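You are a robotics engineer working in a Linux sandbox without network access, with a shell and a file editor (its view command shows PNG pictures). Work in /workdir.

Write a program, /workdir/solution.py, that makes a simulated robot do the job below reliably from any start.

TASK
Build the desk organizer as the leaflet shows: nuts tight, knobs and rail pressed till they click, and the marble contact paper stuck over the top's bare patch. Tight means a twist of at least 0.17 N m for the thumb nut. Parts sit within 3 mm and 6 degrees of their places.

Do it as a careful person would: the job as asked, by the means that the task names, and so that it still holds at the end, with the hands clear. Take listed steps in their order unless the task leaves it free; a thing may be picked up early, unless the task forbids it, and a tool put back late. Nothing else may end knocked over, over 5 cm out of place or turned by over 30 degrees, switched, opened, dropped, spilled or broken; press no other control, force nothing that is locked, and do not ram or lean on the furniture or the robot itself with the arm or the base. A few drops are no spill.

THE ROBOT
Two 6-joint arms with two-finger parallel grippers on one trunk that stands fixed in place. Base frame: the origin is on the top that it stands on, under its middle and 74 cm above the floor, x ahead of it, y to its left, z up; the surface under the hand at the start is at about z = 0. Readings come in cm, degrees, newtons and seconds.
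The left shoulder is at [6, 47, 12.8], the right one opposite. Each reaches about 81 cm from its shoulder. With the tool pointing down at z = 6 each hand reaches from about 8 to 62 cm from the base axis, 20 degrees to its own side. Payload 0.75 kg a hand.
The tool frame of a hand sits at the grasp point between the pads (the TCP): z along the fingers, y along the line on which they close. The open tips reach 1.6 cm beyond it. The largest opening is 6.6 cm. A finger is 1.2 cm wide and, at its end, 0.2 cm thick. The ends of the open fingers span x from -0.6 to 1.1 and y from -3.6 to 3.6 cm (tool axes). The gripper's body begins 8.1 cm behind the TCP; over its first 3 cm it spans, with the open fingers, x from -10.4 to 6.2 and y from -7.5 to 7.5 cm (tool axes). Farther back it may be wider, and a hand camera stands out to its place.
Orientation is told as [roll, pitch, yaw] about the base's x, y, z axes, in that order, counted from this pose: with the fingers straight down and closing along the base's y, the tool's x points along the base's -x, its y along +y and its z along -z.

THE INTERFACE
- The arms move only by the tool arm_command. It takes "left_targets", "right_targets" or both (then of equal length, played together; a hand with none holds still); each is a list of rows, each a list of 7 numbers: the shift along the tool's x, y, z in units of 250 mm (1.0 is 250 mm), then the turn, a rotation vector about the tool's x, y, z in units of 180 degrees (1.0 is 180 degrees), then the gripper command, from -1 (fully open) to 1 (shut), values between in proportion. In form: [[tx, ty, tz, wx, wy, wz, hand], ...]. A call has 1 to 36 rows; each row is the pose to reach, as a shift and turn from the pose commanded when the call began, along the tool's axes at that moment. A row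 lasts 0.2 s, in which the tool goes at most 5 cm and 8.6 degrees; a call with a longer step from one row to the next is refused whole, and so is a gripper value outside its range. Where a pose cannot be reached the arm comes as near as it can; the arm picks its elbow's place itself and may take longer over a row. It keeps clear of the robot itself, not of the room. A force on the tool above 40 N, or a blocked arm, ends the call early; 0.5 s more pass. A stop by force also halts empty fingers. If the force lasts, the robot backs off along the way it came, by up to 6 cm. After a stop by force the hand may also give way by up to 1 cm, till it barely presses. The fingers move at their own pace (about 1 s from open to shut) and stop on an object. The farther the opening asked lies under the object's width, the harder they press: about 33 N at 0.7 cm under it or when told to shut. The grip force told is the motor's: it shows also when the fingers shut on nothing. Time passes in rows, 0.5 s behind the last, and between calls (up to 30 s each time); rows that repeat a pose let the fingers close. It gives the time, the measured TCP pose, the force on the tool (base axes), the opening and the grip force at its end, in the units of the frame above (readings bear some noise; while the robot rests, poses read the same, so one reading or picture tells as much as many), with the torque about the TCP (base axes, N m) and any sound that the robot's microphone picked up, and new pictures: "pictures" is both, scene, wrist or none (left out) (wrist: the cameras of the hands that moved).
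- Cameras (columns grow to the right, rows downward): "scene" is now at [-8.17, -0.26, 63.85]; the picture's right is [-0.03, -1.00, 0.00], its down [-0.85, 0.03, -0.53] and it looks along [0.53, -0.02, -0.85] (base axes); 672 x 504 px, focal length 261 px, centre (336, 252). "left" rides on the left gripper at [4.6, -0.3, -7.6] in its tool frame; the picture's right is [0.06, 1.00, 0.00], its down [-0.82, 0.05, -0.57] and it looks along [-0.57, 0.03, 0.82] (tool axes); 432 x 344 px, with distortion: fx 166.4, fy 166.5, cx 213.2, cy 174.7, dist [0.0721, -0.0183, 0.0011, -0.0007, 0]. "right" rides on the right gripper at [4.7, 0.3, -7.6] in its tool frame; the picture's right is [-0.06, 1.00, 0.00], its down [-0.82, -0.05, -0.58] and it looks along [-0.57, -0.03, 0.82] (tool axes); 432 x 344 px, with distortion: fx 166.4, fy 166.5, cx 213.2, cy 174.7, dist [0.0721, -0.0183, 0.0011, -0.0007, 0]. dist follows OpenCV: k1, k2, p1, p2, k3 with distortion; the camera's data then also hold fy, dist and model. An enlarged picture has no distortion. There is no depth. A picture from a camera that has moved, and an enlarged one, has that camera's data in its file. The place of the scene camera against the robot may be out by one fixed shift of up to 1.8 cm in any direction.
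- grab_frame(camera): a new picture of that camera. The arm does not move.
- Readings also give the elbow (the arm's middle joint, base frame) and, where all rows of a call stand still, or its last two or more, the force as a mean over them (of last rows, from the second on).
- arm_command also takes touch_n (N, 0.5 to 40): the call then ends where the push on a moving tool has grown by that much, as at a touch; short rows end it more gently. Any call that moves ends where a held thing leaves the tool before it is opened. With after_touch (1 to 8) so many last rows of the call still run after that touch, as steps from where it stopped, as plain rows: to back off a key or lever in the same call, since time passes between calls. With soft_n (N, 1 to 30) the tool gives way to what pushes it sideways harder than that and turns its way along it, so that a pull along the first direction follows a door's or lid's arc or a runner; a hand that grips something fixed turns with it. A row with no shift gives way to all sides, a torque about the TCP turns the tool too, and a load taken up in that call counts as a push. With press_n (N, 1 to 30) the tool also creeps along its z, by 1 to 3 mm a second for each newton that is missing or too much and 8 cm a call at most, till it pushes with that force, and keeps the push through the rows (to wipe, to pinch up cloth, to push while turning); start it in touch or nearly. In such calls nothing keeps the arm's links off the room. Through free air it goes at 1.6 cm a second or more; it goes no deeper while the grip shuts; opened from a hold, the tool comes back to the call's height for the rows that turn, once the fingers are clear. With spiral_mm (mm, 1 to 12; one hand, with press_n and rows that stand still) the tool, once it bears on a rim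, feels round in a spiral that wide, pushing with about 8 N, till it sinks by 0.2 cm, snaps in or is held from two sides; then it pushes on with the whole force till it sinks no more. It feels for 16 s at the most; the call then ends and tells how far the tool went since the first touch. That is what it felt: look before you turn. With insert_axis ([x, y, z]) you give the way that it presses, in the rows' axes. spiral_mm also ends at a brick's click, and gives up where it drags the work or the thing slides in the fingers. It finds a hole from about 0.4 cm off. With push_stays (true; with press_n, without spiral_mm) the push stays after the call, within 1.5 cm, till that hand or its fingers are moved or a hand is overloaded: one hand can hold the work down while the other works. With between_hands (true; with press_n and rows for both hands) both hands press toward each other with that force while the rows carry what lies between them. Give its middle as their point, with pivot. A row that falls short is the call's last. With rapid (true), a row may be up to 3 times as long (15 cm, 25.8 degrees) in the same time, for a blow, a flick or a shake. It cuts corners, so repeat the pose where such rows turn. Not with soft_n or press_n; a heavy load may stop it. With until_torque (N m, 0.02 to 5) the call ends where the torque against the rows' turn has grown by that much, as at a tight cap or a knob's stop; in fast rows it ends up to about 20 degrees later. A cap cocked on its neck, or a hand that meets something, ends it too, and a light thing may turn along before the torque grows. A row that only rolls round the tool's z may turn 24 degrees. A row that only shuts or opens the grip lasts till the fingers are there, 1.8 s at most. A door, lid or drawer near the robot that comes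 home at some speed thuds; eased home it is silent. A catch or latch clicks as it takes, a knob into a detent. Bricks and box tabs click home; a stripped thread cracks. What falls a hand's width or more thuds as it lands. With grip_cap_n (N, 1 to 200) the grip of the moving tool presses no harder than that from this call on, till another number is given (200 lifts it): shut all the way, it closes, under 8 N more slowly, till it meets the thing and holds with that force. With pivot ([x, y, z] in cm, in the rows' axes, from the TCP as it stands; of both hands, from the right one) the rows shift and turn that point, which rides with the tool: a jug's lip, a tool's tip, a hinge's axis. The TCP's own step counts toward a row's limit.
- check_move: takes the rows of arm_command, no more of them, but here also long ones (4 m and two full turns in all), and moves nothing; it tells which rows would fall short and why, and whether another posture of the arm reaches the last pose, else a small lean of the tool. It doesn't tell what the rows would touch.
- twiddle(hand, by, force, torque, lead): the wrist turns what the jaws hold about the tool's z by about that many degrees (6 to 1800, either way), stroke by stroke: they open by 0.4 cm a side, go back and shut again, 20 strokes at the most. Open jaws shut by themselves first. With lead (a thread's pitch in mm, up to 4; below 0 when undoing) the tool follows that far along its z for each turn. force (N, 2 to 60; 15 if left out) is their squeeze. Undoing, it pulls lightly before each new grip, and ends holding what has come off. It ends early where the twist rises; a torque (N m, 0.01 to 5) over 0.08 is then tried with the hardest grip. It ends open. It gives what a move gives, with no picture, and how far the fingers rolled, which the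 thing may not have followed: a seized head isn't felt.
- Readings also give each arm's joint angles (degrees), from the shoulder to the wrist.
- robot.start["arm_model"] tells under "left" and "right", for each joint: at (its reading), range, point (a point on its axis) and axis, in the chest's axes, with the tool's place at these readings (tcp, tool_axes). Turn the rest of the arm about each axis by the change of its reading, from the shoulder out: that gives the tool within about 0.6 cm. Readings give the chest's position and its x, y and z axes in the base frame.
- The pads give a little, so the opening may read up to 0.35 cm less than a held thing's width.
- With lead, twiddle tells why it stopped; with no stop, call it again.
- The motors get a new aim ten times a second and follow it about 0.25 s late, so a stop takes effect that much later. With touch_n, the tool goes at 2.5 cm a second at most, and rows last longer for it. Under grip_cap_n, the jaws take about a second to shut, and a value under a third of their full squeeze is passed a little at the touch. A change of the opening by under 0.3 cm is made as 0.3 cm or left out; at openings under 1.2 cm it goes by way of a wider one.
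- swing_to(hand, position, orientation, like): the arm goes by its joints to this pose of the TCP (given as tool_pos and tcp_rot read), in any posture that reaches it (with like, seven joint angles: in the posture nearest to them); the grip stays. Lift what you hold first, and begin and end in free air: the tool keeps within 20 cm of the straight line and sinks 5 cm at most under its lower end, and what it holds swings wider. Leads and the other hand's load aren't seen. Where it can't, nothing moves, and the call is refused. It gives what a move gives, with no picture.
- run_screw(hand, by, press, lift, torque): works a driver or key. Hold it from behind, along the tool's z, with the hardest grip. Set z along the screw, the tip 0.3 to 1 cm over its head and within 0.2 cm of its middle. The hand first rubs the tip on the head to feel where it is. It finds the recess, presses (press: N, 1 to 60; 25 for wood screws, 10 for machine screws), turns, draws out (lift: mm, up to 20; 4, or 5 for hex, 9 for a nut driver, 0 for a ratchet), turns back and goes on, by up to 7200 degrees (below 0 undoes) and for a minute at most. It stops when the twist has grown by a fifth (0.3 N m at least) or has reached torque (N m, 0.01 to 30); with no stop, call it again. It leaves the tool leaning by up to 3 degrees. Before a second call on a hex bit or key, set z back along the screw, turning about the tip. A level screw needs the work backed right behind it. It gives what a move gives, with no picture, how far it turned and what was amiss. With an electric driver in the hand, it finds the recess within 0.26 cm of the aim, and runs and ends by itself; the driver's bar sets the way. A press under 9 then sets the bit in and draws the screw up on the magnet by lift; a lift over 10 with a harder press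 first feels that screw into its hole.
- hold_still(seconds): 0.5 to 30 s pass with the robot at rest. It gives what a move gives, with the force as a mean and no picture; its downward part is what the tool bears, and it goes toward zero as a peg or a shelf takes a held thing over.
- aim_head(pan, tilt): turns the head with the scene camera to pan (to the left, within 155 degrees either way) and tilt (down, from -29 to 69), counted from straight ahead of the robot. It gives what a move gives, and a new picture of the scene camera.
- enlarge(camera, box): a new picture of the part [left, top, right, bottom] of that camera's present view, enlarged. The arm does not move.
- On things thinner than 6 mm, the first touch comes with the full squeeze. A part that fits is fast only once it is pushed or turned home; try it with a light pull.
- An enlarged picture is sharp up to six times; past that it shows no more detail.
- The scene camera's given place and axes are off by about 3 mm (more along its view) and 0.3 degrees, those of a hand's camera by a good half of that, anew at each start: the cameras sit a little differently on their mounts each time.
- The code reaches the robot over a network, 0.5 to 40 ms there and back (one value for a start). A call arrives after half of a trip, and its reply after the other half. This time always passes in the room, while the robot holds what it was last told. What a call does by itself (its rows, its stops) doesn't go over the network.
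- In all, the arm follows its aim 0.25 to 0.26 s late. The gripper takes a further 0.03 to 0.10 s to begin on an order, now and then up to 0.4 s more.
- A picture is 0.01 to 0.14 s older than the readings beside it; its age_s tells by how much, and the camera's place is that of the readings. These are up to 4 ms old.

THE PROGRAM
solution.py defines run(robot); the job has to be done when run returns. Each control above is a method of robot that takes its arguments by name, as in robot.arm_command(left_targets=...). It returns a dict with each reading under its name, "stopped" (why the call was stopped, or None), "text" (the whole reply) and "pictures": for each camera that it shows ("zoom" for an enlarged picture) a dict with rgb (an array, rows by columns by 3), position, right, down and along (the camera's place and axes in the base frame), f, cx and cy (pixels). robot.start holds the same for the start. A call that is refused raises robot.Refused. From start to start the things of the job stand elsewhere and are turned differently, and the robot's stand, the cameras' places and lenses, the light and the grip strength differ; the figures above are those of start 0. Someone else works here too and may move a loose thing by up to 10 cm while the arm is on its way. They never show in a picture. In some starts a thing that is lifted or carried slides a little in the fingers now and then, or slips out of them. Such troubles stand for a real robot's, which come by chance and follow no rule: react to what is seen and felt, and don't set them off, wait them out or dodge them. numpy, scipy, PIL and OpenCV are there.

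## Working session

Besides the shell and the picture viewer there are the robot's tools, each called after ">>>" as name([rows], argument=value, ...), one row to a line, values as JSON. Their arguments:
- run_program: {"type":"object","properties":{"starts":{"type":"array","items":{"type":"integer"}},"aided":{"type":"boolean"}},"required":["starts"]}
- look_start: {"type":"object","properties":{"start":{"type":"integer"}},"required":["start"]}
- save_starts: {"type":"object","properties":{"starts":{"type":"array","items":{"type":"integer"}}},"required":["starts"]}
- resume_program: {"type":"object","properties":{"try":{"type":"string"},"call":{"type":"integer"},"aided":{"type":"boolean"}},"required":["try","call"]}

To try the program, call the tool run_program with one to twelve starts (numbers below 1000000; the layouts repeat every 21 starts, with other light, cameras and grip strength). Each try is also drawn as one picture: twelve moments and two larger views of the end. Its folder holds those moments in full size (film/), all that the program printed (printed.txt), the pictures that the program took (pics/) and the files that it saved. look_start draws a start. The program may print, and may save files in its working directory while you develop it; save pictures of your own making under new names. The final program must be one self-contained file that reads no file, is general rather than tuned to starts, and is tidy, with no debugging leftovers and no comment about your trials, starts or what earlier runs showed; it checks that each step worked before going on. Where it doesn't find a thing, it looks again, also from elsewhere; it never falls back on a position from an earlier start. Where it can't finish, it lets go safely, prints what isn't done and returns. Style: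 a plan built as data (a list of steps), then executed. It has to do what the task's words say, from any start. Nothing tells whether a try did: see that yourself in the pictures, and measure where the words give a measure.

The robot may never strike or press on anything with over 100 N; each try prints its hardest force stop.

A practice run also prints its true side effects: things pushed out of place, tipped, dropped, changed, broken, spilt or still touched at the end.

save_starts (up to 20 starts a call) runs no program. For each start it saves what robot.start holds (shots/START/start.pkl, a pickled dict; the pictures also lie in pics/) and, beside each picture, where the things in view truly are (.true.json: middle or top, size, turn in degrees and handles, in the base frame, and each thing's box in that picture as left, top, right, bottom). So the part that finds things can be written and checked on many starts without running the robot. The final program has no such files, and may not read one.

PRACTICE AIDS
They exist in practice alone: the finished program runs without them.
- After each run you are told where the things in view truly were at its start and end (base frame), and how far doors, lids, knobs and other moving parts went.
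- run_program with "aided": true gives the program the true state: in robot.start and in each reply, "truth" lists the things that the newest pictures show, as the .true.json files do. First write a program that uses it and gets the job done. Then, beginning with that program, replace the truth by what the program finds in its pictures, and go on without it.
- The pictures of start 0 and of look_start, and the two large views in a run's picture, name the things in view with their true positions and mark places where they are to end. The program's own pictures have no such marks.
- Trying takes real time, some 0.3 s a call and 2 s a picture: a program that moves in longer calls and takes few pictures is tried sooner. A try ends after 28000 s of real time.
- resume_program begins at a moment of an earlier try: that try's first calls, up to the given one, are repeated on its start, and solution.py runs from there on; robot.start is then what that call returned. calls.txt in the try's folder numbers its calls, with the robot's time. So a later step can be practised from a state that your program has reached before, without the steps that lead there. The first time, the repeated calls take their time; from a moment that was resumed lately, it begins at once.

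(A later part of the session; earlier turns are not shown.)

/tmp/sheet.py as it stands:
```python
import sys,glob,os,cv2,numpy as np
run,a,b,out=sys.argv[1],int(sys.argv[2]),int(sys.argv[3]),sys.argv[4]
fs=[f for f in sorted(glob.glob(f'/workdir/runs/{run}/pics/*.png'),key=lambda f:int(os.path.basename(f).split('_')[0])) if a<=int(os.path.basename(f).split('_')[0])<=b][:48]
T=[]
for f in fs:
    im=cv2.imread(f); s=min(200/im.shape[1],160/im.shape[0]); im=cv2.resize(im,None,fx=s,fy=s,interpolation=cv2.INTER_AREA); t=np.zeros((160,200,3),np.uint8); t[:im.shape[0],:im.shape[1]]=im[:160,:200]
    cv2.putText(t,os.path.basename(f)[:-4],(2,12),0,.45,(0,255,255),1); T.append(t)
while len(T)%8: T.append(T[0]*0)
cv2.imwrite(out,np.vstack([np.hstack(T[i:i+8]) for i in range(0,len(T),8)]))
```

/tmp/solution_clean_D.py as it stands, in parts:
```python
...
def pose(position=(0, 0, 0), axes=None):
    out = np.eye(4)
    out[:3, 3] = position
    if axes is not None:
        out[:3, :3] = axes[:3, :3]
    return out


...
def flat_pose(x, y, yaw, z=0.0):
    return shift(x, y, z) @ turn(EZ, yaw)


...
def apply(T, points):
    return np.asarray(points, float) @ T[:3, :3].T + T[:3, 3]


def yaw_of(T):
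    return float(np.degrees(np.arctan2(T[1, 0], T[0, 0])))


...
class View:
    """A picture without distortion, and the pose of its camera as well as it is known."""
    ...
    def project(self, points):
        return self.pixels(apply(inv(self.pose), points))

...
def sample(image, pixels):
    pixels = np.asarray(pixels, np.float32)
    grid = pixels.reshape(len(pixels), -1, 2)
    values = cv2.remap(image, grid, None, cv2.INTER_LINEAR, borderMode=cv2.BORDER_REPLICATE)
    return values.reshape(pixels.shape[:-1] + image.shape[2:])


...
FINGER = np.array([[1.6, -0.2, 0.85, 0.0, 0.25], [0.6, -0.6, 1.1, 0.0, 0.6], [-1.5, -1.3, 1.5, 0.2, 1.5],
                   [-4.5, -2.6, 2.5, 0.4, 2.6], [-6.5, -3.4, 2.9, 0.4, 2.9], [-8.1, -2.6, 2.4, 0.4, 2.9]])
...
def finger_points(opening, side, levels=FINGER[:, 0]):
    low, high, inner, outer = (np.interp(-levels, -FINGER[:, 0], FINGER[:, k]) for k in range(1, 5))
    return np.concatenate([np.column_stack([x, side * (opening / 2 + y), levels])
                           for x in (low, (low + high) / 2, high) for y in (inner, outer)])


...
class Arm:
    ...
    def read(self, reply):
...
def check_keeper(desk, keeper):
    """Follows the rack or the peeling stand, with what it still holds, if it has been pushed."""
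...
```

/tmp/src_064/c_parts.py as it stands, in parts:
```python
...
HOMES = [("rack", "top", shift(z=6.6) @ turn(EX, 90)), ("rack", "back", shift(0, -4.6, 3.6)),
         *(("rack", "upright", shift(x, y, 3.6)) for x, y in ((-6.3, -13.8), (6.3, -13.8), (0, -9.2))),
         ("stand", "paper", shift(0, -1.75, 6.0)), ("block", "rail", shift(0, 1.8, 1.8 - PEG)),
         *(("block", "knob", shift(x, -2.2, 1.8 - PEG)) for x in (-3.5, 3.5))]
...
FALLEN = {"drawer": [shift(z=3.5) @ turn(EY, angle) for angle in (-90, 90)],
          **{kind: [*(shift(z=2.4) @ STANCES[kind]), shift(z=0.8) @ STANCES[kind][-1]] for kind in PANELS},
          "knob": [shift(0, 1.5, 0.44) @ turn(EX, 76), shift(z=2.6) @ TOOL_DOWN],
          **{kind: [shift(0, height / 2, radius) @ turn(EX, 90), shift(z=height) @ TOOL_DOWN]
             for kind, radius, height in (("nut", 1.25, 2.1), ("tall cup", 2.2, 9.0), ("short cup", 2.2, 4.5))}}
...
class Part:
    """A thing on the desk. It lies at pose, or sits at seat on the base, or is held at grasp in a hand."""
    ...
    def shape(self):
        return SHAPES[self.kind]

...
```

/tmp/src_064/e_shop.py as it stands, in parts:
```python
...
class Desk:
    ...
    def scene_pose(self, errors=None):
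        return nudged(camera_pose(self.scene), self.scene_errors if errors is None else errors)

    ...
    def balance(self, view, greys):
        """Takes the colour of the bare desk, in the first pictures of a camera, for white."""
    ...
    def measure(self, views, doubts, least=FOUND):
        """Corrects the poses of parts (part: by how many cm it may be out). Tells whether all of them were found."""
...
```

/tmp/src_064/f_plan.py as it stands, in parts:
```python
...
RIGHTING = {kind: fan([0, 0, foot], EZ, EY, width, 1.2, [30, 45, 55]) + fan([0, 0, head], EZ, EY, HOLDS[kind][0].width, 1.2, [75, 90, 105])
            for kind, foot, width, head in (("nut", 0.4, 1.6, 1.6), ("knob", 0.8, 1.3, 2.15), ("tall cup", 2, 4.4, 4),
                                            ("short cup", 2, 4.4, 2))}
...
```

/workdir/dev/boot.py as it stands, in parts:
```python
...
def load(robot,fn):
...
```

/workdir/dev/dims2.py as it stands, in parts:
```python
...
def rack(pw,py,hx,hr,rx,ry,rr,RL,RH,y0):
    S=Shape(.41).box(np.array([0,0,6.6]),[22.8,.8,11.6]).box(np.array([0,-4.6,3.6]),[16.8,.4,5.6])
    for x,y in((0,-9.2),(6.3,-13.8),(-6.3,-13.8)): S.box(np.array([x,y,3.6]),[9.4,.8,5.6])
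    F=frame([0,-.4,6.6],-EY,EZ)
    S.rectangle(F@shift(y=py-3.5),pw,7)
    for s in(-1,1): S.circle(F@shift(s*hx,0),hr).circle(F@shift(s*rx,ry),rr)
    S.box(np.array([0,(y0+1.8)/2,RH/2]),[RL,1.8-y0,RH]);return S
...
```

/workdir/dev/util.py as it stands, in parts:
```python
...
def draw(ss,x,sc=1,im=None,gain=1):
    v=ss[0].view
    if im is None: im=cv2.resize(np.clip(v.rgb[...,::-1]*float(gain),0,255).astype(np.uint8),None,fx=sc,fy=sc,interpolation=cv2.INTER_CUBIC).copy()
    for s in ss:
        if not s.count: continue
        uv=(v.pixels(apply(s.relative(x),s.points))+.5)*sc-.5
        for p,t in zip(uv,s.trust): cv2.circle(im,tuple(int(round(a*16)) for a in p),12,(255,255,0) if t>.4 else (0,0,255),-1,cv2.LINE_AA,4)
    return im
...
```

```bash
cd /workdir; sed -n '/^class Desk/,/def lose/p' src/e_shop.py | head -60; sed -n '/def scene_pose/,/def blocks/p' src/e_shop.py | head -110; sed -n '/^class View/,/def project/p' src/*.py; sed -n '/^class Part/,/^def /p' src/c_parts.py | head -60; python3 /tmp/sheet.py 065_start186 1215 1300 /tmp/a186.png
```

```text
class Desk:
    SCENE_SPREAD = np.array([1.1, 1.1, 1.1, 0.3, 0.3, 0.3])

    def __init__(self, robot):
        self.robot = robot
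        self.left, self.right = self.arms = Arm(robot, "left"), Arm(robot, "right")
        self.left.partner, self.right.partner = self.right, self.left
        self.parts, self.lost, self.last_stop = [], set(), None
        self.fixtures = [(pose(arm.kin.shoulder * [1, 1, 0]), half) for arm in self.arms
                         for half in ([10.3, 10.3, 1], [8.1, 8.1, 10], [7.1, 7.1, 17.5])]
        self.fixtures += [(np.eye(4), [6, 6, 4.5]), (np.eye(4), [3.8, 3.8, 11]), beam(8 * EZ - EX, 64 * EZ - 14 * EX, 3.3)]
        self.base = Part("base", np.eye(4))
        self.scene = robot.start["pictures"]["scene"]
        self.scene_errors = np.zeros(6)
        self.lenses = {arm.name: robot.start["pictures"][arm.name] for arm in self.arms}
        self.greys = {"scene": [], "left": [], "right": []}

    def of_kind(self, *kinds):
        return [part for part in self.parts if part.kind in kinds]

    def loose(self, *kinds):
        return [part for part in self.of_kind(*kinds) if part.seat is None]

    def seated(self, kind, seat):
        """The part of this kind that has been brought to a seat, or None."""
        return next((part for part in self.of_kind(kind) if part.seat is not None and gap(part.seat, seat)[0] < 7), None)

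    def lose(self, part):
    def scene_pose(self, errors=None):
        return nudged(camera_pose(self.scene), self.scene_errors if errors is None else errors)

    def look(self, points, arm=None, border=1.0):
        """An enlarged picture of these points, from a hand's camera or else from the scene camera."""
        name, lens = (arm.name, self.lenses[arm.name]) if arm else ("scene", self.scene)
        camera = arm.tool @ arm.camera_in_hand() if arm else self.scene_pose()
        size = np.array(lens["rgb"].shape[1::-1], float)
        seen = apply(inv(camera), points)
        depth = np.maximum(seen[:, 2:], 2.0)
        low, high = (np.clip([lens["cx"], lens["cy"]] + lens["f"] * (seen[:, :2] + edge) / depth, 0, size)
                     for edge in (-border, border))
        low, high = low.min(axis=0), high.max(axis=0)
        half = size / 2 * max(((high - low) / size).max(), 1 / 7)
        middle = np.clip((low + high) / 2, half, size - half)
        box = np.concatenate([middle - half, middle + half]).round().astype(int).tolist()
        view = View(self.robot.enlarge(camera=name, box=box)["pictures"]["zoom"], camera)
        self.mask_arms(view, arm)
        self.balance(view, self.greys[name])
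        return view

    def overview(self):
        """All that the scene camera sees, put together from nine enlarged pictures."""
        height, width = self.scene["rgb"].shape[:2]
        tiles = [[self.robot.enlarge(camera="scene", box=[u, v, u + width // 3, v + height // 3])["pictures"]["zoom"]
                  for u in range(0, width, width // 3)] for v in range(0, height, height // 3)]
        rgb = np.vstack([np.hstack([tile["rgb"] for tile in row]) for row in tiles])
        view = View(tiles[0][0] | {"rgb": rgb}, self.scene_pose())
        self.mask_arms(view, None)
        self.balance(view, self.greys["scene"])
        for seam in range(-3, 3):
            view.masked[height + seam::height] = view.masked[:, width + seam::width] = 1
        return view

    def balance(self, view, greys):
        """Takes the colour of the bare desk, in the first pictures of a camera, for white."""
        if len(greys) < 7:
            spots = SPOTS[~behind_boxes(SPOTS, view.pose[:3, 3], self.blocks(margin=1))]
            pixels = view.project(spots)[view.holds(view.project(spots), 3)]
            if len(pixels) > 40:
                grey = np.median(sample(view.rgb, pixels), axis=0) + 1
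                greys.append(grey / grey[1])
        view.white = np.float32(np.median(greys or [np.ones(3)], axis=0))

    def mask_arms(self, view, owner):
        view.masked = np.zeros(view.rgb.shape[:2], np.uint8)
        for arm in self.arms:
            pieces = [apply(arm.tool, finger_points(arm.width, side, levels))
                      for side in (-1, 1) for levels in (FINGER[:4, 0], FINGER[3:5 if arm is owner else None, 0])]
            if arm is not owner:
                boxes = arm.boxes()
                pieces += [apply(place, CORNERS * half) for place, half in boxes[:4] + boxes[6:]]
            for piece in pieces:
                seen = apply(inv(view.pose), piece)
                if seen[:, 2].min() > 1:
                    cv2.fillConvexPoly(view.masked, cv2.convexHull(view.pixels(seen).astype(np.int32)), 1)
        view.masked = cv2.dilate(view.masked, np.ones((7, 7), np.uint8))

    def blocks(self, *but, margin=0.1):
class View:
    """A picture without distortion, and the pose of its camera as well as it is known."""

    def __init__(self, picture, camera):
        self.pose = camera
        self.f = float(picture["f"])
        self.centre = np.array([picture["cx"], picture["cy"]]) - 0.5
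        self.rgb = picture["rgb"]
        if "dist" in picture:
            lens = np.array([[self.f, 0, self.centre[0]], [0, self.f, self.centre[1]], [0, 0, 1]])
            self.rgb = cv2.undistort(self.rgb, lens, np.asarray(picture["dist"], float))
        self.size = np.array(self.rgb.shape[1::-1])
        self.white = np.ones(3, np.float32)
        self.masked = None
        self._log = None

    @property
    def log(self):
        """Logarithm of the white-balanced picture."""
        if self._log is None:
            self._log = np.log(cv2.GaussianBlur(self.rgb.astype(np.float32), (0, 0), 0.7) / self.white + 8)
        return self._log

    def pixels(self, seen):
        """Pixels of points that are given in the camera's frame."""
        return self.centre + self.f * seen[..., :2] / np.maximum(seen[..., 2:], 0.2)

    def project(self, points):
class Part:
    """A thing on the desk. It lies at pose, or sits at seat on the base, or is held at grasp in a hand."""
    kind: str
    pose: np.ndarray
    seat: np.ndarray = None
    grasp: np.ndarray = None
    fast: bool = False
    leaning: bool = False
    home: object = None
    # Of the last look: how many points of its outline were in sight, and the share of them that lay on edges.
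    count: int = 0
    support: float = 0.0

    def shape(self):
        return SHAPES[self.kind]

    @property
    def toppled(self):
        return self.kind in ROUND and self.pose[2, 2] < 0.5 and (self.kind != "knob" or self.pose[2, 3] < 3)

    @property
    def doubtful(self):
        """Clutter can pass for a small round part."""
        return self.kind in ROUND and self.support < 0.78

    def bulk(self, place):
        """Points all over the part."""
        return apply(place, BULK[self.kind])

    def corners(self, place=None):
        return apply(self.pose if place is None else place, self.shape.rows[::3, 0])
```

View /tmp/a186.png

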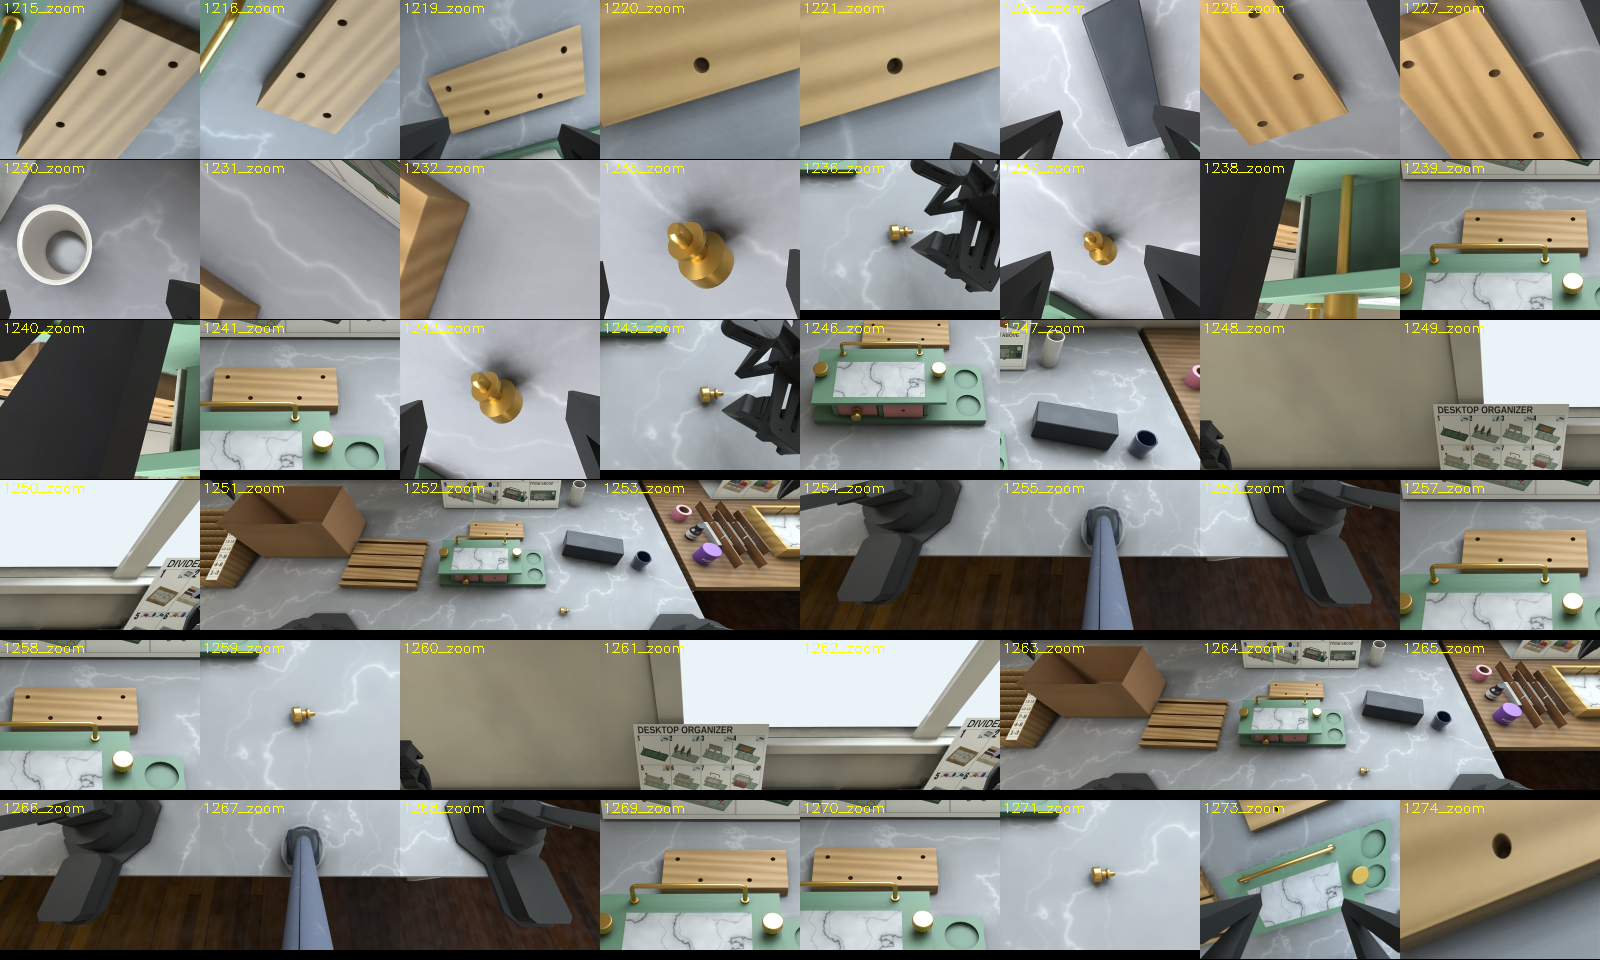

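```bash
cd /workdir; sed -n '/    def measure/,/    def [a-z_]*(self/p' src/e_shop.py | head -70; grep -n '"knob"\|"nut"' src/c_parts.py | cut -c1-220; sed -n '/^def resting/,/^FALLEN = /p' src/c_parts.py; sed -n 60,78p src/f_plan.py; sed -n '/^def take_site/,/^def /p' src/f_plan.py
cat > /tmp/off.py <<'EOF'
import sys,json,pickle;sys.path.insert(0,'/workdir/dev')
from util import *
import e_shop,e_survey
class R:
    Refused=Exception
    def __init__(s,n): s.start=pickle.load(open(f'/workdir/shots/{n}/start.pkl','rb'));s.n=n
def pic(n,k):
    p=f'/workdir/runs/065_start{n}/pics/{k:03d}_zoom';d=json.load(open(p+'.json'));d['rgb']=cv2.imread(p+'.png')[...,::-1].copy();return d
def mk(n,k):
    d=Desk(R(n));d.scene=d.scene|{a:pic(n,k)[a] for a in('position','right','down','along')};d.n=n;return d
def view(d,k):
    v=View(pic(d.n,k),d.scene_pose());v.masked=np.zeros(v.rgb.shape[:2],np.uint8);d.balance(v,d.greys['scene']);return v
EOF
cat > /tmp/t172.py <<'EOF'
exec(open('/tmp/off.py').read())
d=mk(172,297)
for k in (301,303,297): view(d,k)
b=Part('base',flat_pose(30.6,-6.9,-75));d.base=b;d.parts=[b]
d.measure([view(d,297)],{b:1.5});print('base',b.pose[:3,3],b.support)
off=b.pose[:3,3]-[30.6,-6.9,0]
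for nm,(x,y,yaw) in dict(old=(29.8,26,-66),new=(27.6,25.1,-61)).items():
    P=pose(off)@flat_pose(x,y,yaw);rack=Part('rack',P);d.parts=[b,rack,Part('top',P@HOMES[0][2]),Part('back',P@HOMES[1][2])]
    d.look=lambda *a,**k:view(d,298)
    e_survey.check_keeper(d,rack);print(nm,rack.pose[:3,3]-off,yaw_of(rack.pose))
EOF
python3 /tmp/t172.py 2>&1 | cut -c1-200 | tail -30
```

```text
    def measure(self, views, doubts, least=FOUND):
        """Corrects the poses of parts (part: by how many cm it may be out). Tells whether all of them were found."""
        RECORD(self, views, doubts)
        roofs = [top for top in self.of_kind("top") if top.seat is not None and self.base in doubts and top not in doubts]
        doubts = dict.fromkeys([self.base] * (self.base in doubts) + roofs, 0.06) | doubts
        places, spans, groups, spread = {}, {}, {}, []
        for k, (part, doubt) in enumerate(doubts.items()):
            rides = part.seat is not None and self.base in doubts
            places[part], own_spread, spans[part] = self.freedom(part, doubt, 6 * k, rides)
            spread += own_spread
            groups[part] = [Sighting(view, part.shape, places[part], lambda x, n=n, view=view: view.pose @ twist(x[n:n + 6]),
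                                     self.blocks(part), COLOURS.get(part.kind),
                                     [*range(6 * rides), *range(6 * k, 6 * k + 6), *range(n, n + 6)])
                            for n, view in zip(itertools.count(6 * len(doubts), 6), views)]
        for view in views:
            spread += [0.01] * 3 + [0.03] * 3 if view is views[0] else [0.07] * 3 + [0.15] * 3
        sightings, x = sum(groups.values(), []), np.zeros(len(spread))
        for roof in roofs:
            groups[roof] = groups[self.base] = groups[roof] + groups[self.base]
        for part, doubt in doubts.items():
            if doubt > 0.3:
                x = scan(groups[part], x, spans[part], doubt)
        x, _ = fit(sightings, spread, (0.4, 0.2, 0.1), x)
        SHOW(sightings, x)
        for part, group in groups.items():
            part.count, part.support = sum(sighting.count for sighting in group), support(group)
        found = [part for part in doubts if part.support > least]
        for k, part in enumerate(doubts):
            note('  measure', part.kind, support(groups[part]), [s.count for s in groups[part]], x[6 * k:6 * k + 6])
        for part in found:
            self.put(part, places[part](x))
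        return len(found) == len(doubts)

    def holder(self, part):
37:COLOURS = {"upright": green, "drawer": pink, "nut": yellow, "knob": yellow, "rail": yellow, "block": brown, "bag": brown,
40:ROUND = ("nut", "knob", "tall cup", "short cup")
147:    "nut": lathe(Shape(0.15), [(0, 1.1, 0.79), (1.12, 2.06, 1.23)]),
151:    "knob": make_knob(),
164:         *(("block", "knob", shift(x, -2.2, 1.8 - PEG)) for x in (-3.5, 3.5))]
186:          "knob": [shift(0, 1.5, 0.44) @ turn(EX, 76), shift(z=2.6) @ TOOL_DOWN],
188:             for kind, radius, height in (("nut", 1.25, 2.1), ("tall cup", 2.2, 9.0), ("short cup", 2.2, 4.5))}}
189:FALLEN["nut"].append(resting("nut", turn(EX, 67)))
190:FALLEN["nut"] += [shift(z=ROOF) @ stance for stance in (np.eye(4), *FALLEN["nut"])]
218:        return self.kind in ROUND and self.pose[2, 2] < 0.5 and (self.kind != "knob" or self.pose[2, 3] < 3)
def resting(kind, attitude):
    """The pose in which a part, turned like this, touches the desk with its middle over the origin."""
    points = apply(attitude, SHAPES[kind].rows[:, 0])
    return shift(*-points.mean(axis=0)[:2], -points[:, 2].min()) @ attitude


# How a part may be put down on the desk; and how it may lie there after a fall, first of all on its side.
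STANCES = {"drawer": [shift(z=4.85), shift(z=2.35) @ turn(EX, 90)], "rail": [shift(0, 2, 0.62) @ turn(EX, 95), np.eye(4)],
           "upright": [shift(z=0.4) @ turn(EX, 90), shift(z=2.8)], "back": [shift(z=0.2) @ turn(EX, 90), shift(z=2.8)],
           "top": [shift(z=5.8) @ turn(EX, 90)], "paper": [shift(z=3)]}
FALLEN = {"drawer": [shift(z=3.5) @ turn(EY, angle) for angle in (-90, 90)],
    "knob": [h for side, leans, cost in ((-1, (20, 38, 45, 52, 58), 0), (1, (1, 20, 38, 44, 48), 1.5))
             for h in fan([0, 0, 2.15], -EZ, EY, 1.8, 1.5, leans, cost) if side * h.tool[2, 0] > 0],
    "tall cup": fan([0, 0, 7.6], -EZ, EY, 4.4, 1.2, range(0, 61, 15)),
    "short cup": fan([0, 0, 3.3], -EZ, EY, 4.4, 1.2, range(0, 61, 15)),
}
# These serve to take a part up, but not to fit it.
FIRST_HOLDS = {
    "nut": fan([0, 0, 1.55], -EZ, EY, 2.5, 1.5, (15, 30, 42, 51), 0.5),
    "rail": [Hold(turn_about(3.8 * EZ, EX, roll) @ h.tool, h.width, h.opening, abs(roll) / 10) for roll in (0, -15, 15)
             for h in sidelong([(x, 0, 3.8) for x in (-4.5, 0, 4.5)], 0.6, 1.0 if roll else 1.6, 0.25 if roll else 0.35)],
    "drawer": [h for x in (-3.3, 3.3) for h in fan([x, 0.8, -1.5], -EY, EX, 0.4, 1.4, (-50, -30, -10), 1.5)
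               + fan([0.9 * x, -0.2, 0], -np.sign(x) * EX, EY, 4.3, 1.8, (-40, 0, 40), 2.5)],
    "upright": sidelong([-3.3 * EX, 3.3 * EX], 5.6, 1.0, 0.35),
    "back": sidelong([-2 * EX, 2 * EX], 5.6, 1.0, 0.2),
}
# A round part that has fallen awkwardly is taken like this, and laid down with its head towards the robot.
RIGHTING = {kind: fan([0, 0, foot], EZ, EY, width, 1.2, [30, 45, 55]) + fan([0, 0, head], EZ, EY, HOLDS[kind][0].width, 1.2, [75, 90, 105])
            for kind, foot, width, head in (("nut", 0.4, 1.6, 1.6), ("knob", 0.8, 1.3, 2.15), ("tall cup", 2, 4.4, 4),
                                            ("short cup", 2, 4.4, 2))}
def take_site(part, holds=None):
    return Site([part.pose], [part.pose @ move @ inv(part.pose) for move in EXITS.get(part.kind, ())] or UP,
                holds or HOLDS[part.kind] + FIRST_HOLDS.get(part.kind, []))


def seat_site(kind, place):
  measure base 0.88 [568] [-1.21  1.06  0.04 -0.   -0.01 -0.21]
base [29.394 -5.845  0.038] 0.8791593695271454
  measure group 0.94 [378] [ 0.12  0.12 -0.01 -0.   -0.    0.45]
  measure group 0.94 [378] [ 0.12  0.12 -0.01 -0.   -0.    0.46]
  measure group 0.94 [378] [ 0.12  0.12 -0.01 -0.   -0.    0.47]
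  measure group 0.94 [378] [ 0.12  0.12 -0.01 -0.   -0.    0.46]
  keeper rack 0.94 [0.17 0.45]
old [29.8 26.   0. ] -66.0
  measure group 0.45 [387] [-0.2  -0.06 -0.    0.    0.   -2.94]
  measure group 0.94 [378] [ 2.32  1.02 -0.01 -0.   -0.   -4.54]
  measure group 0.94 [378] [ 2.32  1.02 -0.01 -0.   -0.   -4.54]
  measure group 0.94 [378] [ 2.32  1.02 -0.01 -0.   -0.   -4.55]
  keeper rack 0.94 [2.54 4.54]
new [29.922 26.118 -0.013] -65.5431401772466
```

View /workdir/runs/065_start172/pics/298_zoom.png

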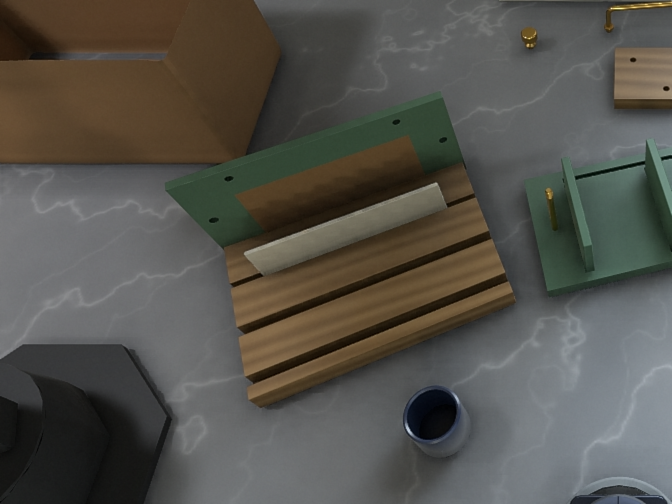

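```bash
cd /workdir; sed -n 5,40p src/c_parts.py | cut -c1-170; sed -n '/def freedom/,/def measure/p' src/e_shop.py; sed -n '/^def make_knob/,/^def /p' src/c_parts.py | head; sed -n '/^def support/,/^def /p' src/*.py; grep -n "^FOUND" src/*.py; sed -n '/^def survey/,/^def /p' src/*.py
cat > /tmp/t172b.py <<'EOF'
exec(open('/tmp/off.py').read())
d=mk(172,297)
for k in (301,303,297): view(d,k)
b=Part('base',flat_pose(30.6,-6.9,-75));d.base=b;d.parts=[b]
d.measure([view(d,297)],{b:1.5})
off=b.pose[:3,3]-[30.6,-6.9,0];off[2]=0
P=pose(off)@flat_pose(29.92,26.12,-65.55);rack=Part('rack',P);d.parts=[b,rack,Part('top',P@HOMES[0][2])]
for k in (341,344,306):
    p=Part('back',P@HOMES[1][2]);print(k,d.measure([view(d,k)],{p:0.8}))
print('--176')
d=mk(176,658)
for k in (663,661,658): view(d,k)
b=Part('base',flat_pose(33.1,.4,-93));d.base=b;d.parts=[b]
t=Part('top',flat_pose(33.3,3.7,-93,7));d.parts=[];d.measure([view(d,658)],{t:1.5});off=t.pose[:3,3]-[33.3,3.7,7];print(off);off[2]=0
for k in (666,649):
  for nm,s in (('up',np.eye(4)),('down',FALLEN['nut'][1])):
    p=Part('nut',pose(off)@flat_pose(40.9,-27.4,0)@s);print(k,nm,d.measure([view(d,k)],{p:1.0}))
EOF
python3 /tmp/t172b.py 2>&1 | cut -c1-200 | tail -30; python3 /tmp/sheet.py 065_start172 12 75 /tmp/a172.png
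```

```text
# The kit: colours, shapes, and where the leaflet puts each part.
# The base's x runs towards the cups, its y towards the back.
# ----------------------------------------------------------------------------

def green(log):
    return ramp(log[..., 1] - log[..., 0], 0.05, 0.13) * ramp(log[..., 1] - log[..., 2], -0.07, 0.0)


def pink(log):
    return ramp(log[..., 0] - 2 * log[..., 1] + log[..., 2], 0.08, 0.16) * ramp(log[..., 0] - log[..., 1], 0.08, 0.16)


def yellow(log):
    return ramp(2 * log[..., 1] - log[..., 0] - log[..., 2], 0.1, 0.25) * ramp(log[..., 0] - log[..., 1], -0.04, 0.06)


def brown(log):
    return ramp(log[..., 0] - log[..., 2], 0.15, 0.25) * ramp(log[..., 1] - log[..., 2], 0.04, 0.1)


def blue(log):
    return ramp(log[..., 2] - log[..., 1], 0.12, 0.22)


def plain(log):
    return ramp(np.ptp(log, axis=-1), 0.4, 0.25)


def pale(log):
    return ramp(np.ptp(log, axis=-1), 0.55, 0.4)


COLOURS = {"upright": green, "drawer": pink, "nut": yellow, "knob": yellow, "rail": yellow, "block": brown, "bag": brown,
           "stand": plain, "back": pale}

ROUND = ("nut", "knob", "tall cup", "short cup")
    def freedom(self, part, doubt, first, rides):
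        """A part's pose as a function of the fitted numbers, their spread, and the spans over which to try them."""
        own, holder, before, base = slice(first, first + 6), self.holder(part), part.pose, self.base.pose
        swing = min(np.degrees(1.3 * doubt / np.ptp(part.shape.rows[:, 0], axis=0).max()), 25)
        if holder:
            pad, swing = holder.tool @ pose(PAD), max(swing, 7 * doubt)
            rolls = {first + 3: 20} if part.leaning else {}
            pad = frame(pad[:3, 3], cross(before[:3, 0], pad[:3, 1]), pad[:3, 1]) if rolls else pad
            rest = inv(pad) @ before
            # Seen end-on, the tilt of a knob cannot be told.
            swing = 0.4 if part.kind == "knob" and rest[0, 2] > 0.3 else swing
            return (lambda x: pad @ twist(x[own]) @ rest, [doubt / 2, 0.05, doubt / 2, 6 if rolls else 0.7, swing, 0.7],
                    {first: doubt, first + 2: doubt, first + 4: swing} | rolls)
        loose = [doubt, 6 * doubt, 6 * doubt] if part.leaning else [0.05, 1, 1] if part.kind in PANELS else [0.02] * 3
        loose = loose if part.seat is None else [doubt / 2, *[min(5 * doubt, 3)] * 2]
        turns = {} if looks_round(part.kind, before) else {first + 5: swing}
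        return (lambda x: nudged(base, rides * x[:6]) @ inv(base) @ nudged(before, x[own]),
                [doubt, doubt, *loose, swing if turns else 0.01], {first: doubt, first + 1: doubt} | turns)

    def measure(self, views, doubts, least=FOUND):
def make_knob():
    shank = lathe(Shape(0.12), [(0.05, PEG, 0.29), (PEG, 0.9, 0.65)]).rod([0, 0, 1.1], [0, 0, 1.7], 0.4)
    return lathe(shank, [(1.74, 2.57, 0.88)], bevel=0.09)


def make_rail():
def support(sightings):
    """The share of the outlines that lies on edges."""
    return sum(s.support * s.count for s in sightings) / (sum(s.count for s in sightings) + 3)


def fit(sightings, spread, reaches, start=None):
src/e_shop.py:8:FOUND = 0.62
def survey(desk, _kind, _seat):
    """Finds the things on the desk, and calibrates the cameras and the arms on the base."""
    for arm in desk.arms:
        arm.swing(Arm.REST)
    desk.scene = desk.robot.aim_head(pan=0, tilt=55)["pictures"]["scene"]
    desk.parts = [desk.base]
    view = desk.overview()
    find_base(desk, view)
    desk.calibrate([])
    view.pose = desk.scene_pose()
    hunt(desk, view, [None], THINGS)
    desk.fixtures += [(pose(bag.pose[:3, 3]) @ place, half) for bag in desk.of_kind("bag") for place, half in SURROUNDINGS]
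    desk.calibrate(desk.arms)
    if not desk.measure([desk.look(desk.base.corners())], {desk.base: 0.2}, 0.75):
        raise Trouble("the base has moved")


def best_base_pose(desk):
  measure base 0.88 [568] [-1.21  1.06  0.04 -0.   -0.01 -0.21]
  measure back 0.14 [145] [-0.81  0.3   0.01  0.38  0.35  3.52]
341 False
  measure back 0.08 [128] [-0.51  0.5   0.   -0.17 -0.19  1.65]
344 False
  measure back 0.14 [143] [ 0.1   0.62 -0.   -0.12 -0.29 -2.26]
306 False
--176
  measure top 0.98 [340] [ 1.32 -0.27  0.09 -0.09  0.01  0.26]
[ 1.325 -0.271  0.091]
  measure nut 0.63 [105] [-0.13  0.08 -0.   -0.   -0.   -0.  ]
666 up True
  measure nut 0.97 [138] [ 0.25 -0.11  0.   -0.   -0.   -0.  ]
666 down True
  measure nut 0.74 [105] [-0.52  0.35 -0.   -0.   -0.    0.  ]
649 up True
  measure nut 0.96 [138] [ 0.3 -0.1  0.  -0.  -0.  -0. ]
649 down True
```

View /tmp/a172.png

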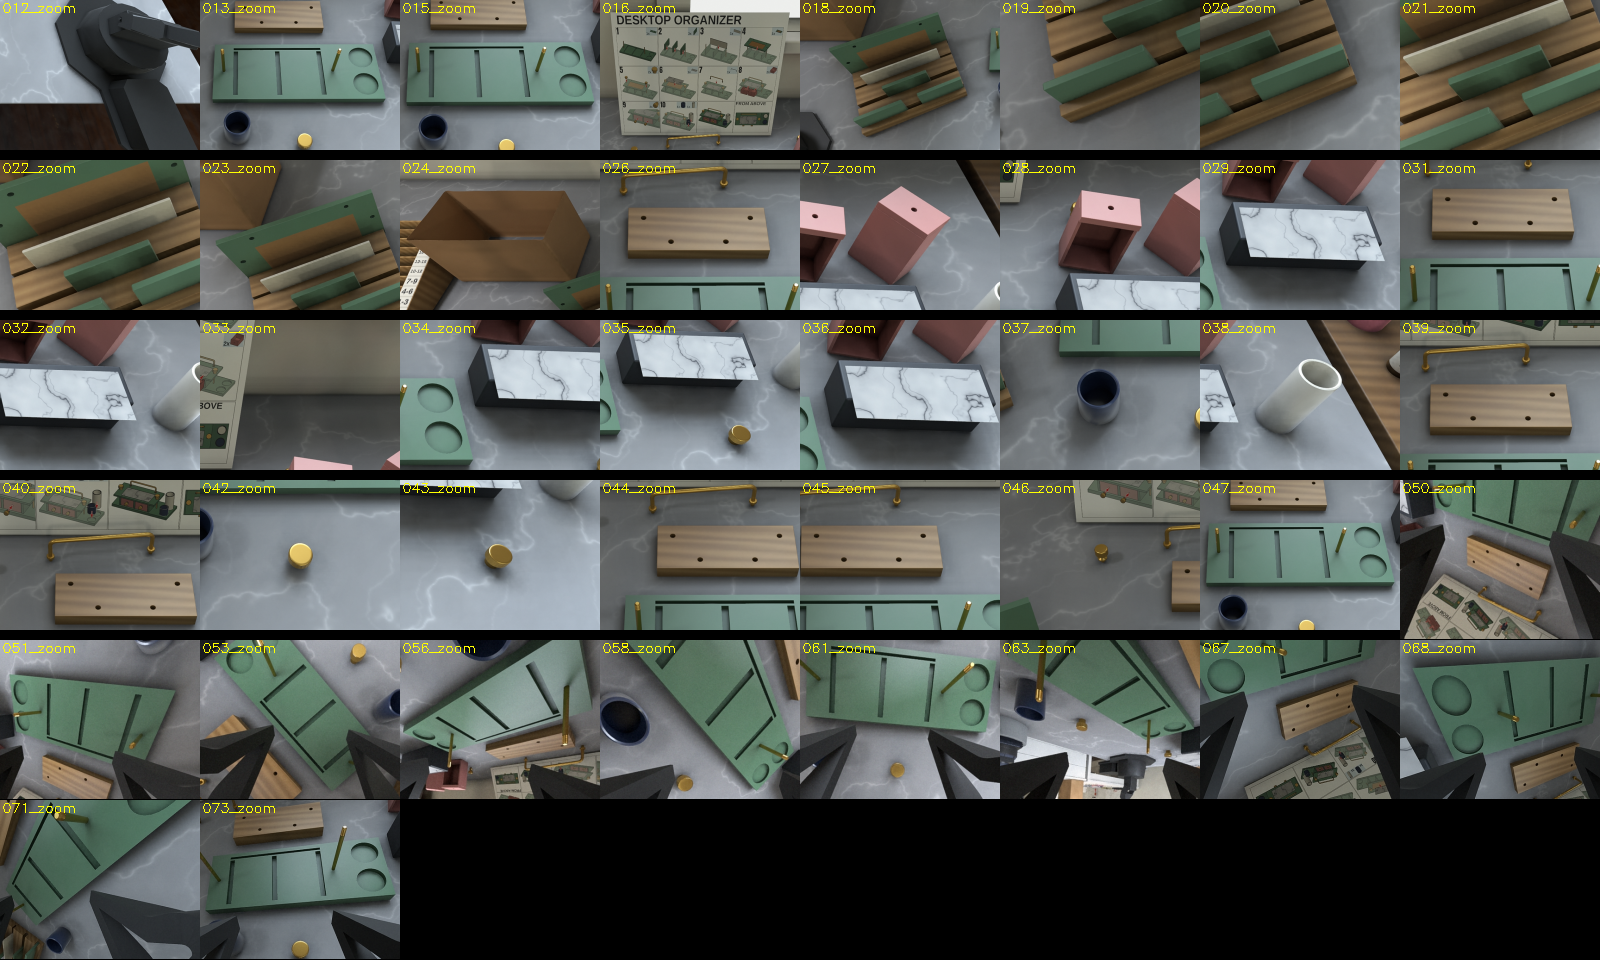

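```bash
cd /workdir; grep -n "^PAD\|^FINGER\b\|^FINGER =" -A2 src/*.py | cut -c1-200; sed -n '/^def fan/,/^def /p' src/f_plan.py; sed -n '/^def finger_points/,/^def /p' src/*.py; grep -n '"nut": ' src/f_plan.py | cut -c1-200; grep -h "gripped nut" runs/0[3-6]*/printed.txt | awk '{print $3}' | sort | uniq -c
cat > /tmp/t172c.py <<'EOF'
exec(open('/tmp/off.py').read())
IMS=[]
def show(ss,x): IMS.append(draw(ss,x,1))
d=mk(172,297)
for k in (301,303,297): view(d,k)
b=Part('base',flat_pose(30.6,-6.9,-75));d.base=b;d.parts=[b]
d.measure([view(d,297)],{b:1.5})
off=b.pose[:3,3]-[30.6,-6.9,0];off[2]=0
P=pose(off)@flat_pose(29.92,26.12,-65.55);rack=Part('rack',P);d.parts=[b,rack,Part('top',P@HOMES[0][2])]
e_shop.SHOW=show
for k in (341,22):
    v=view(d,k);p=Part('back',P@HOMES[1][2]);print(v.white,np.ptp(sample(v.log,v.project(p.pose[:3,3][None]+[0,0,1])),axis=-1));print(k,d.measure([v],{p:0.8}))
cv2.imwrite('/tmp/o.png',np.hstack(IMS))
import f_plan
for h in f_plan.RIGHTING['nut'][:6]:
    T=FALLEN['nut'][1]@h.tool;print(np.round(T[:3,2],2),np.round(apply(T,finger_points(1.6,1,FINGER[:4,0]))[:,2].min(),2))
EOF
python3 /tmp/t172c.py 2>&1 | cut -c1-200 | tail -30
```

```text
src/d_arm.py:9:PAD = np.array([0.3, 0.0, 0.8])
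src/d_arm.py-10-TIP = np.array([0.35, 0.0, 1.6])
src/d_arm.py-11-CORNERS = np.array(list(itertools.product((-1, 1), repeat=3)), float)
--
src/d_arm.py:13:FINGER = np.array([[1.6, -0.2, 0.85, 0.0, 0.25], [0.6, -0.6, 1.1, 0.0, 0.6], [-1.5, -1.3, 1.5, 0.2, 1.5],
src/d_arm.py-14-                   [-4.5, -2.6, 2.5, 0.4, 2.6], [-6.5, -3.4, 2.9, 0.4, 2.9], [-8.1, -2.6, 2.4, 0.4, 2.9]])
src/d_arm.py-15-# The rest of the hand, as boxes from corner to corner: slide, camera, camera mount and wrist.
def fan(point, inward, closing, width, play, leans, cost=0.0):
    """Holds with the pads at a point of a part, leaning about the line on which they close."""
    return [Hold(frame(point, rotation(lean * closing) @ inward, side * closing) @ pose(-PAD), width,
                 min(width + play, OPEN), cost + (lean / 45) ** 2) for lean in leans for side in (-1, 1)]


def sidelong(points, width, play, depth):
def finger_points(opening, side, levels=FINGER[:, 0]):
    low, high, inner, outer = (np.interp(-levels, -FINGER[:, 0], FINGER[:, k]) for k in range(1, 5))
    return np.concatenate([np.column_stack([x, side * (opening / 2 + y), levels])
                           for x in (low, (low + high) / 2, high) for y in (inner, outer)])


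HAND_POINTS = np.concatenate([grid_points(low, high, 1.9) for low, high in HAND_BOXES])


@functools.lru_cache(maxsize=None)
def hand_points(opening):
52:    "nut": [NUT_HOLD],
67:    "nut": fan([0, 0, 1.55], -EZ, EY, 2.5, 1.5, (15, 30, 42, 51), 0.5),
  measure base 0.88 [568] [-1.21  1.06  0.04 -0.   -0.01 -0.21]
[0.961 1.    0.972] [0.618]
  measure back 0.14 [145] [-0.81  0.3   0.01  0.38  0.35  3.52]
341 False
[0.961 1.    0.972] [0.177]
  measure back 0.98 [128] [-0.04 -0.05 -0.   -0.17  0.28 -0.01]
22 True
[-0.5   0.   -0.87] 0.73
[-0.5   0.   -0.87] 0.76
[-0.71  0.   -0.71] 0.75
[-0.71  0.   -0.71] 0.78
[-0.82  0.   -0.57] 0.79
[-0.82  0.   -0.57] 0.83
```

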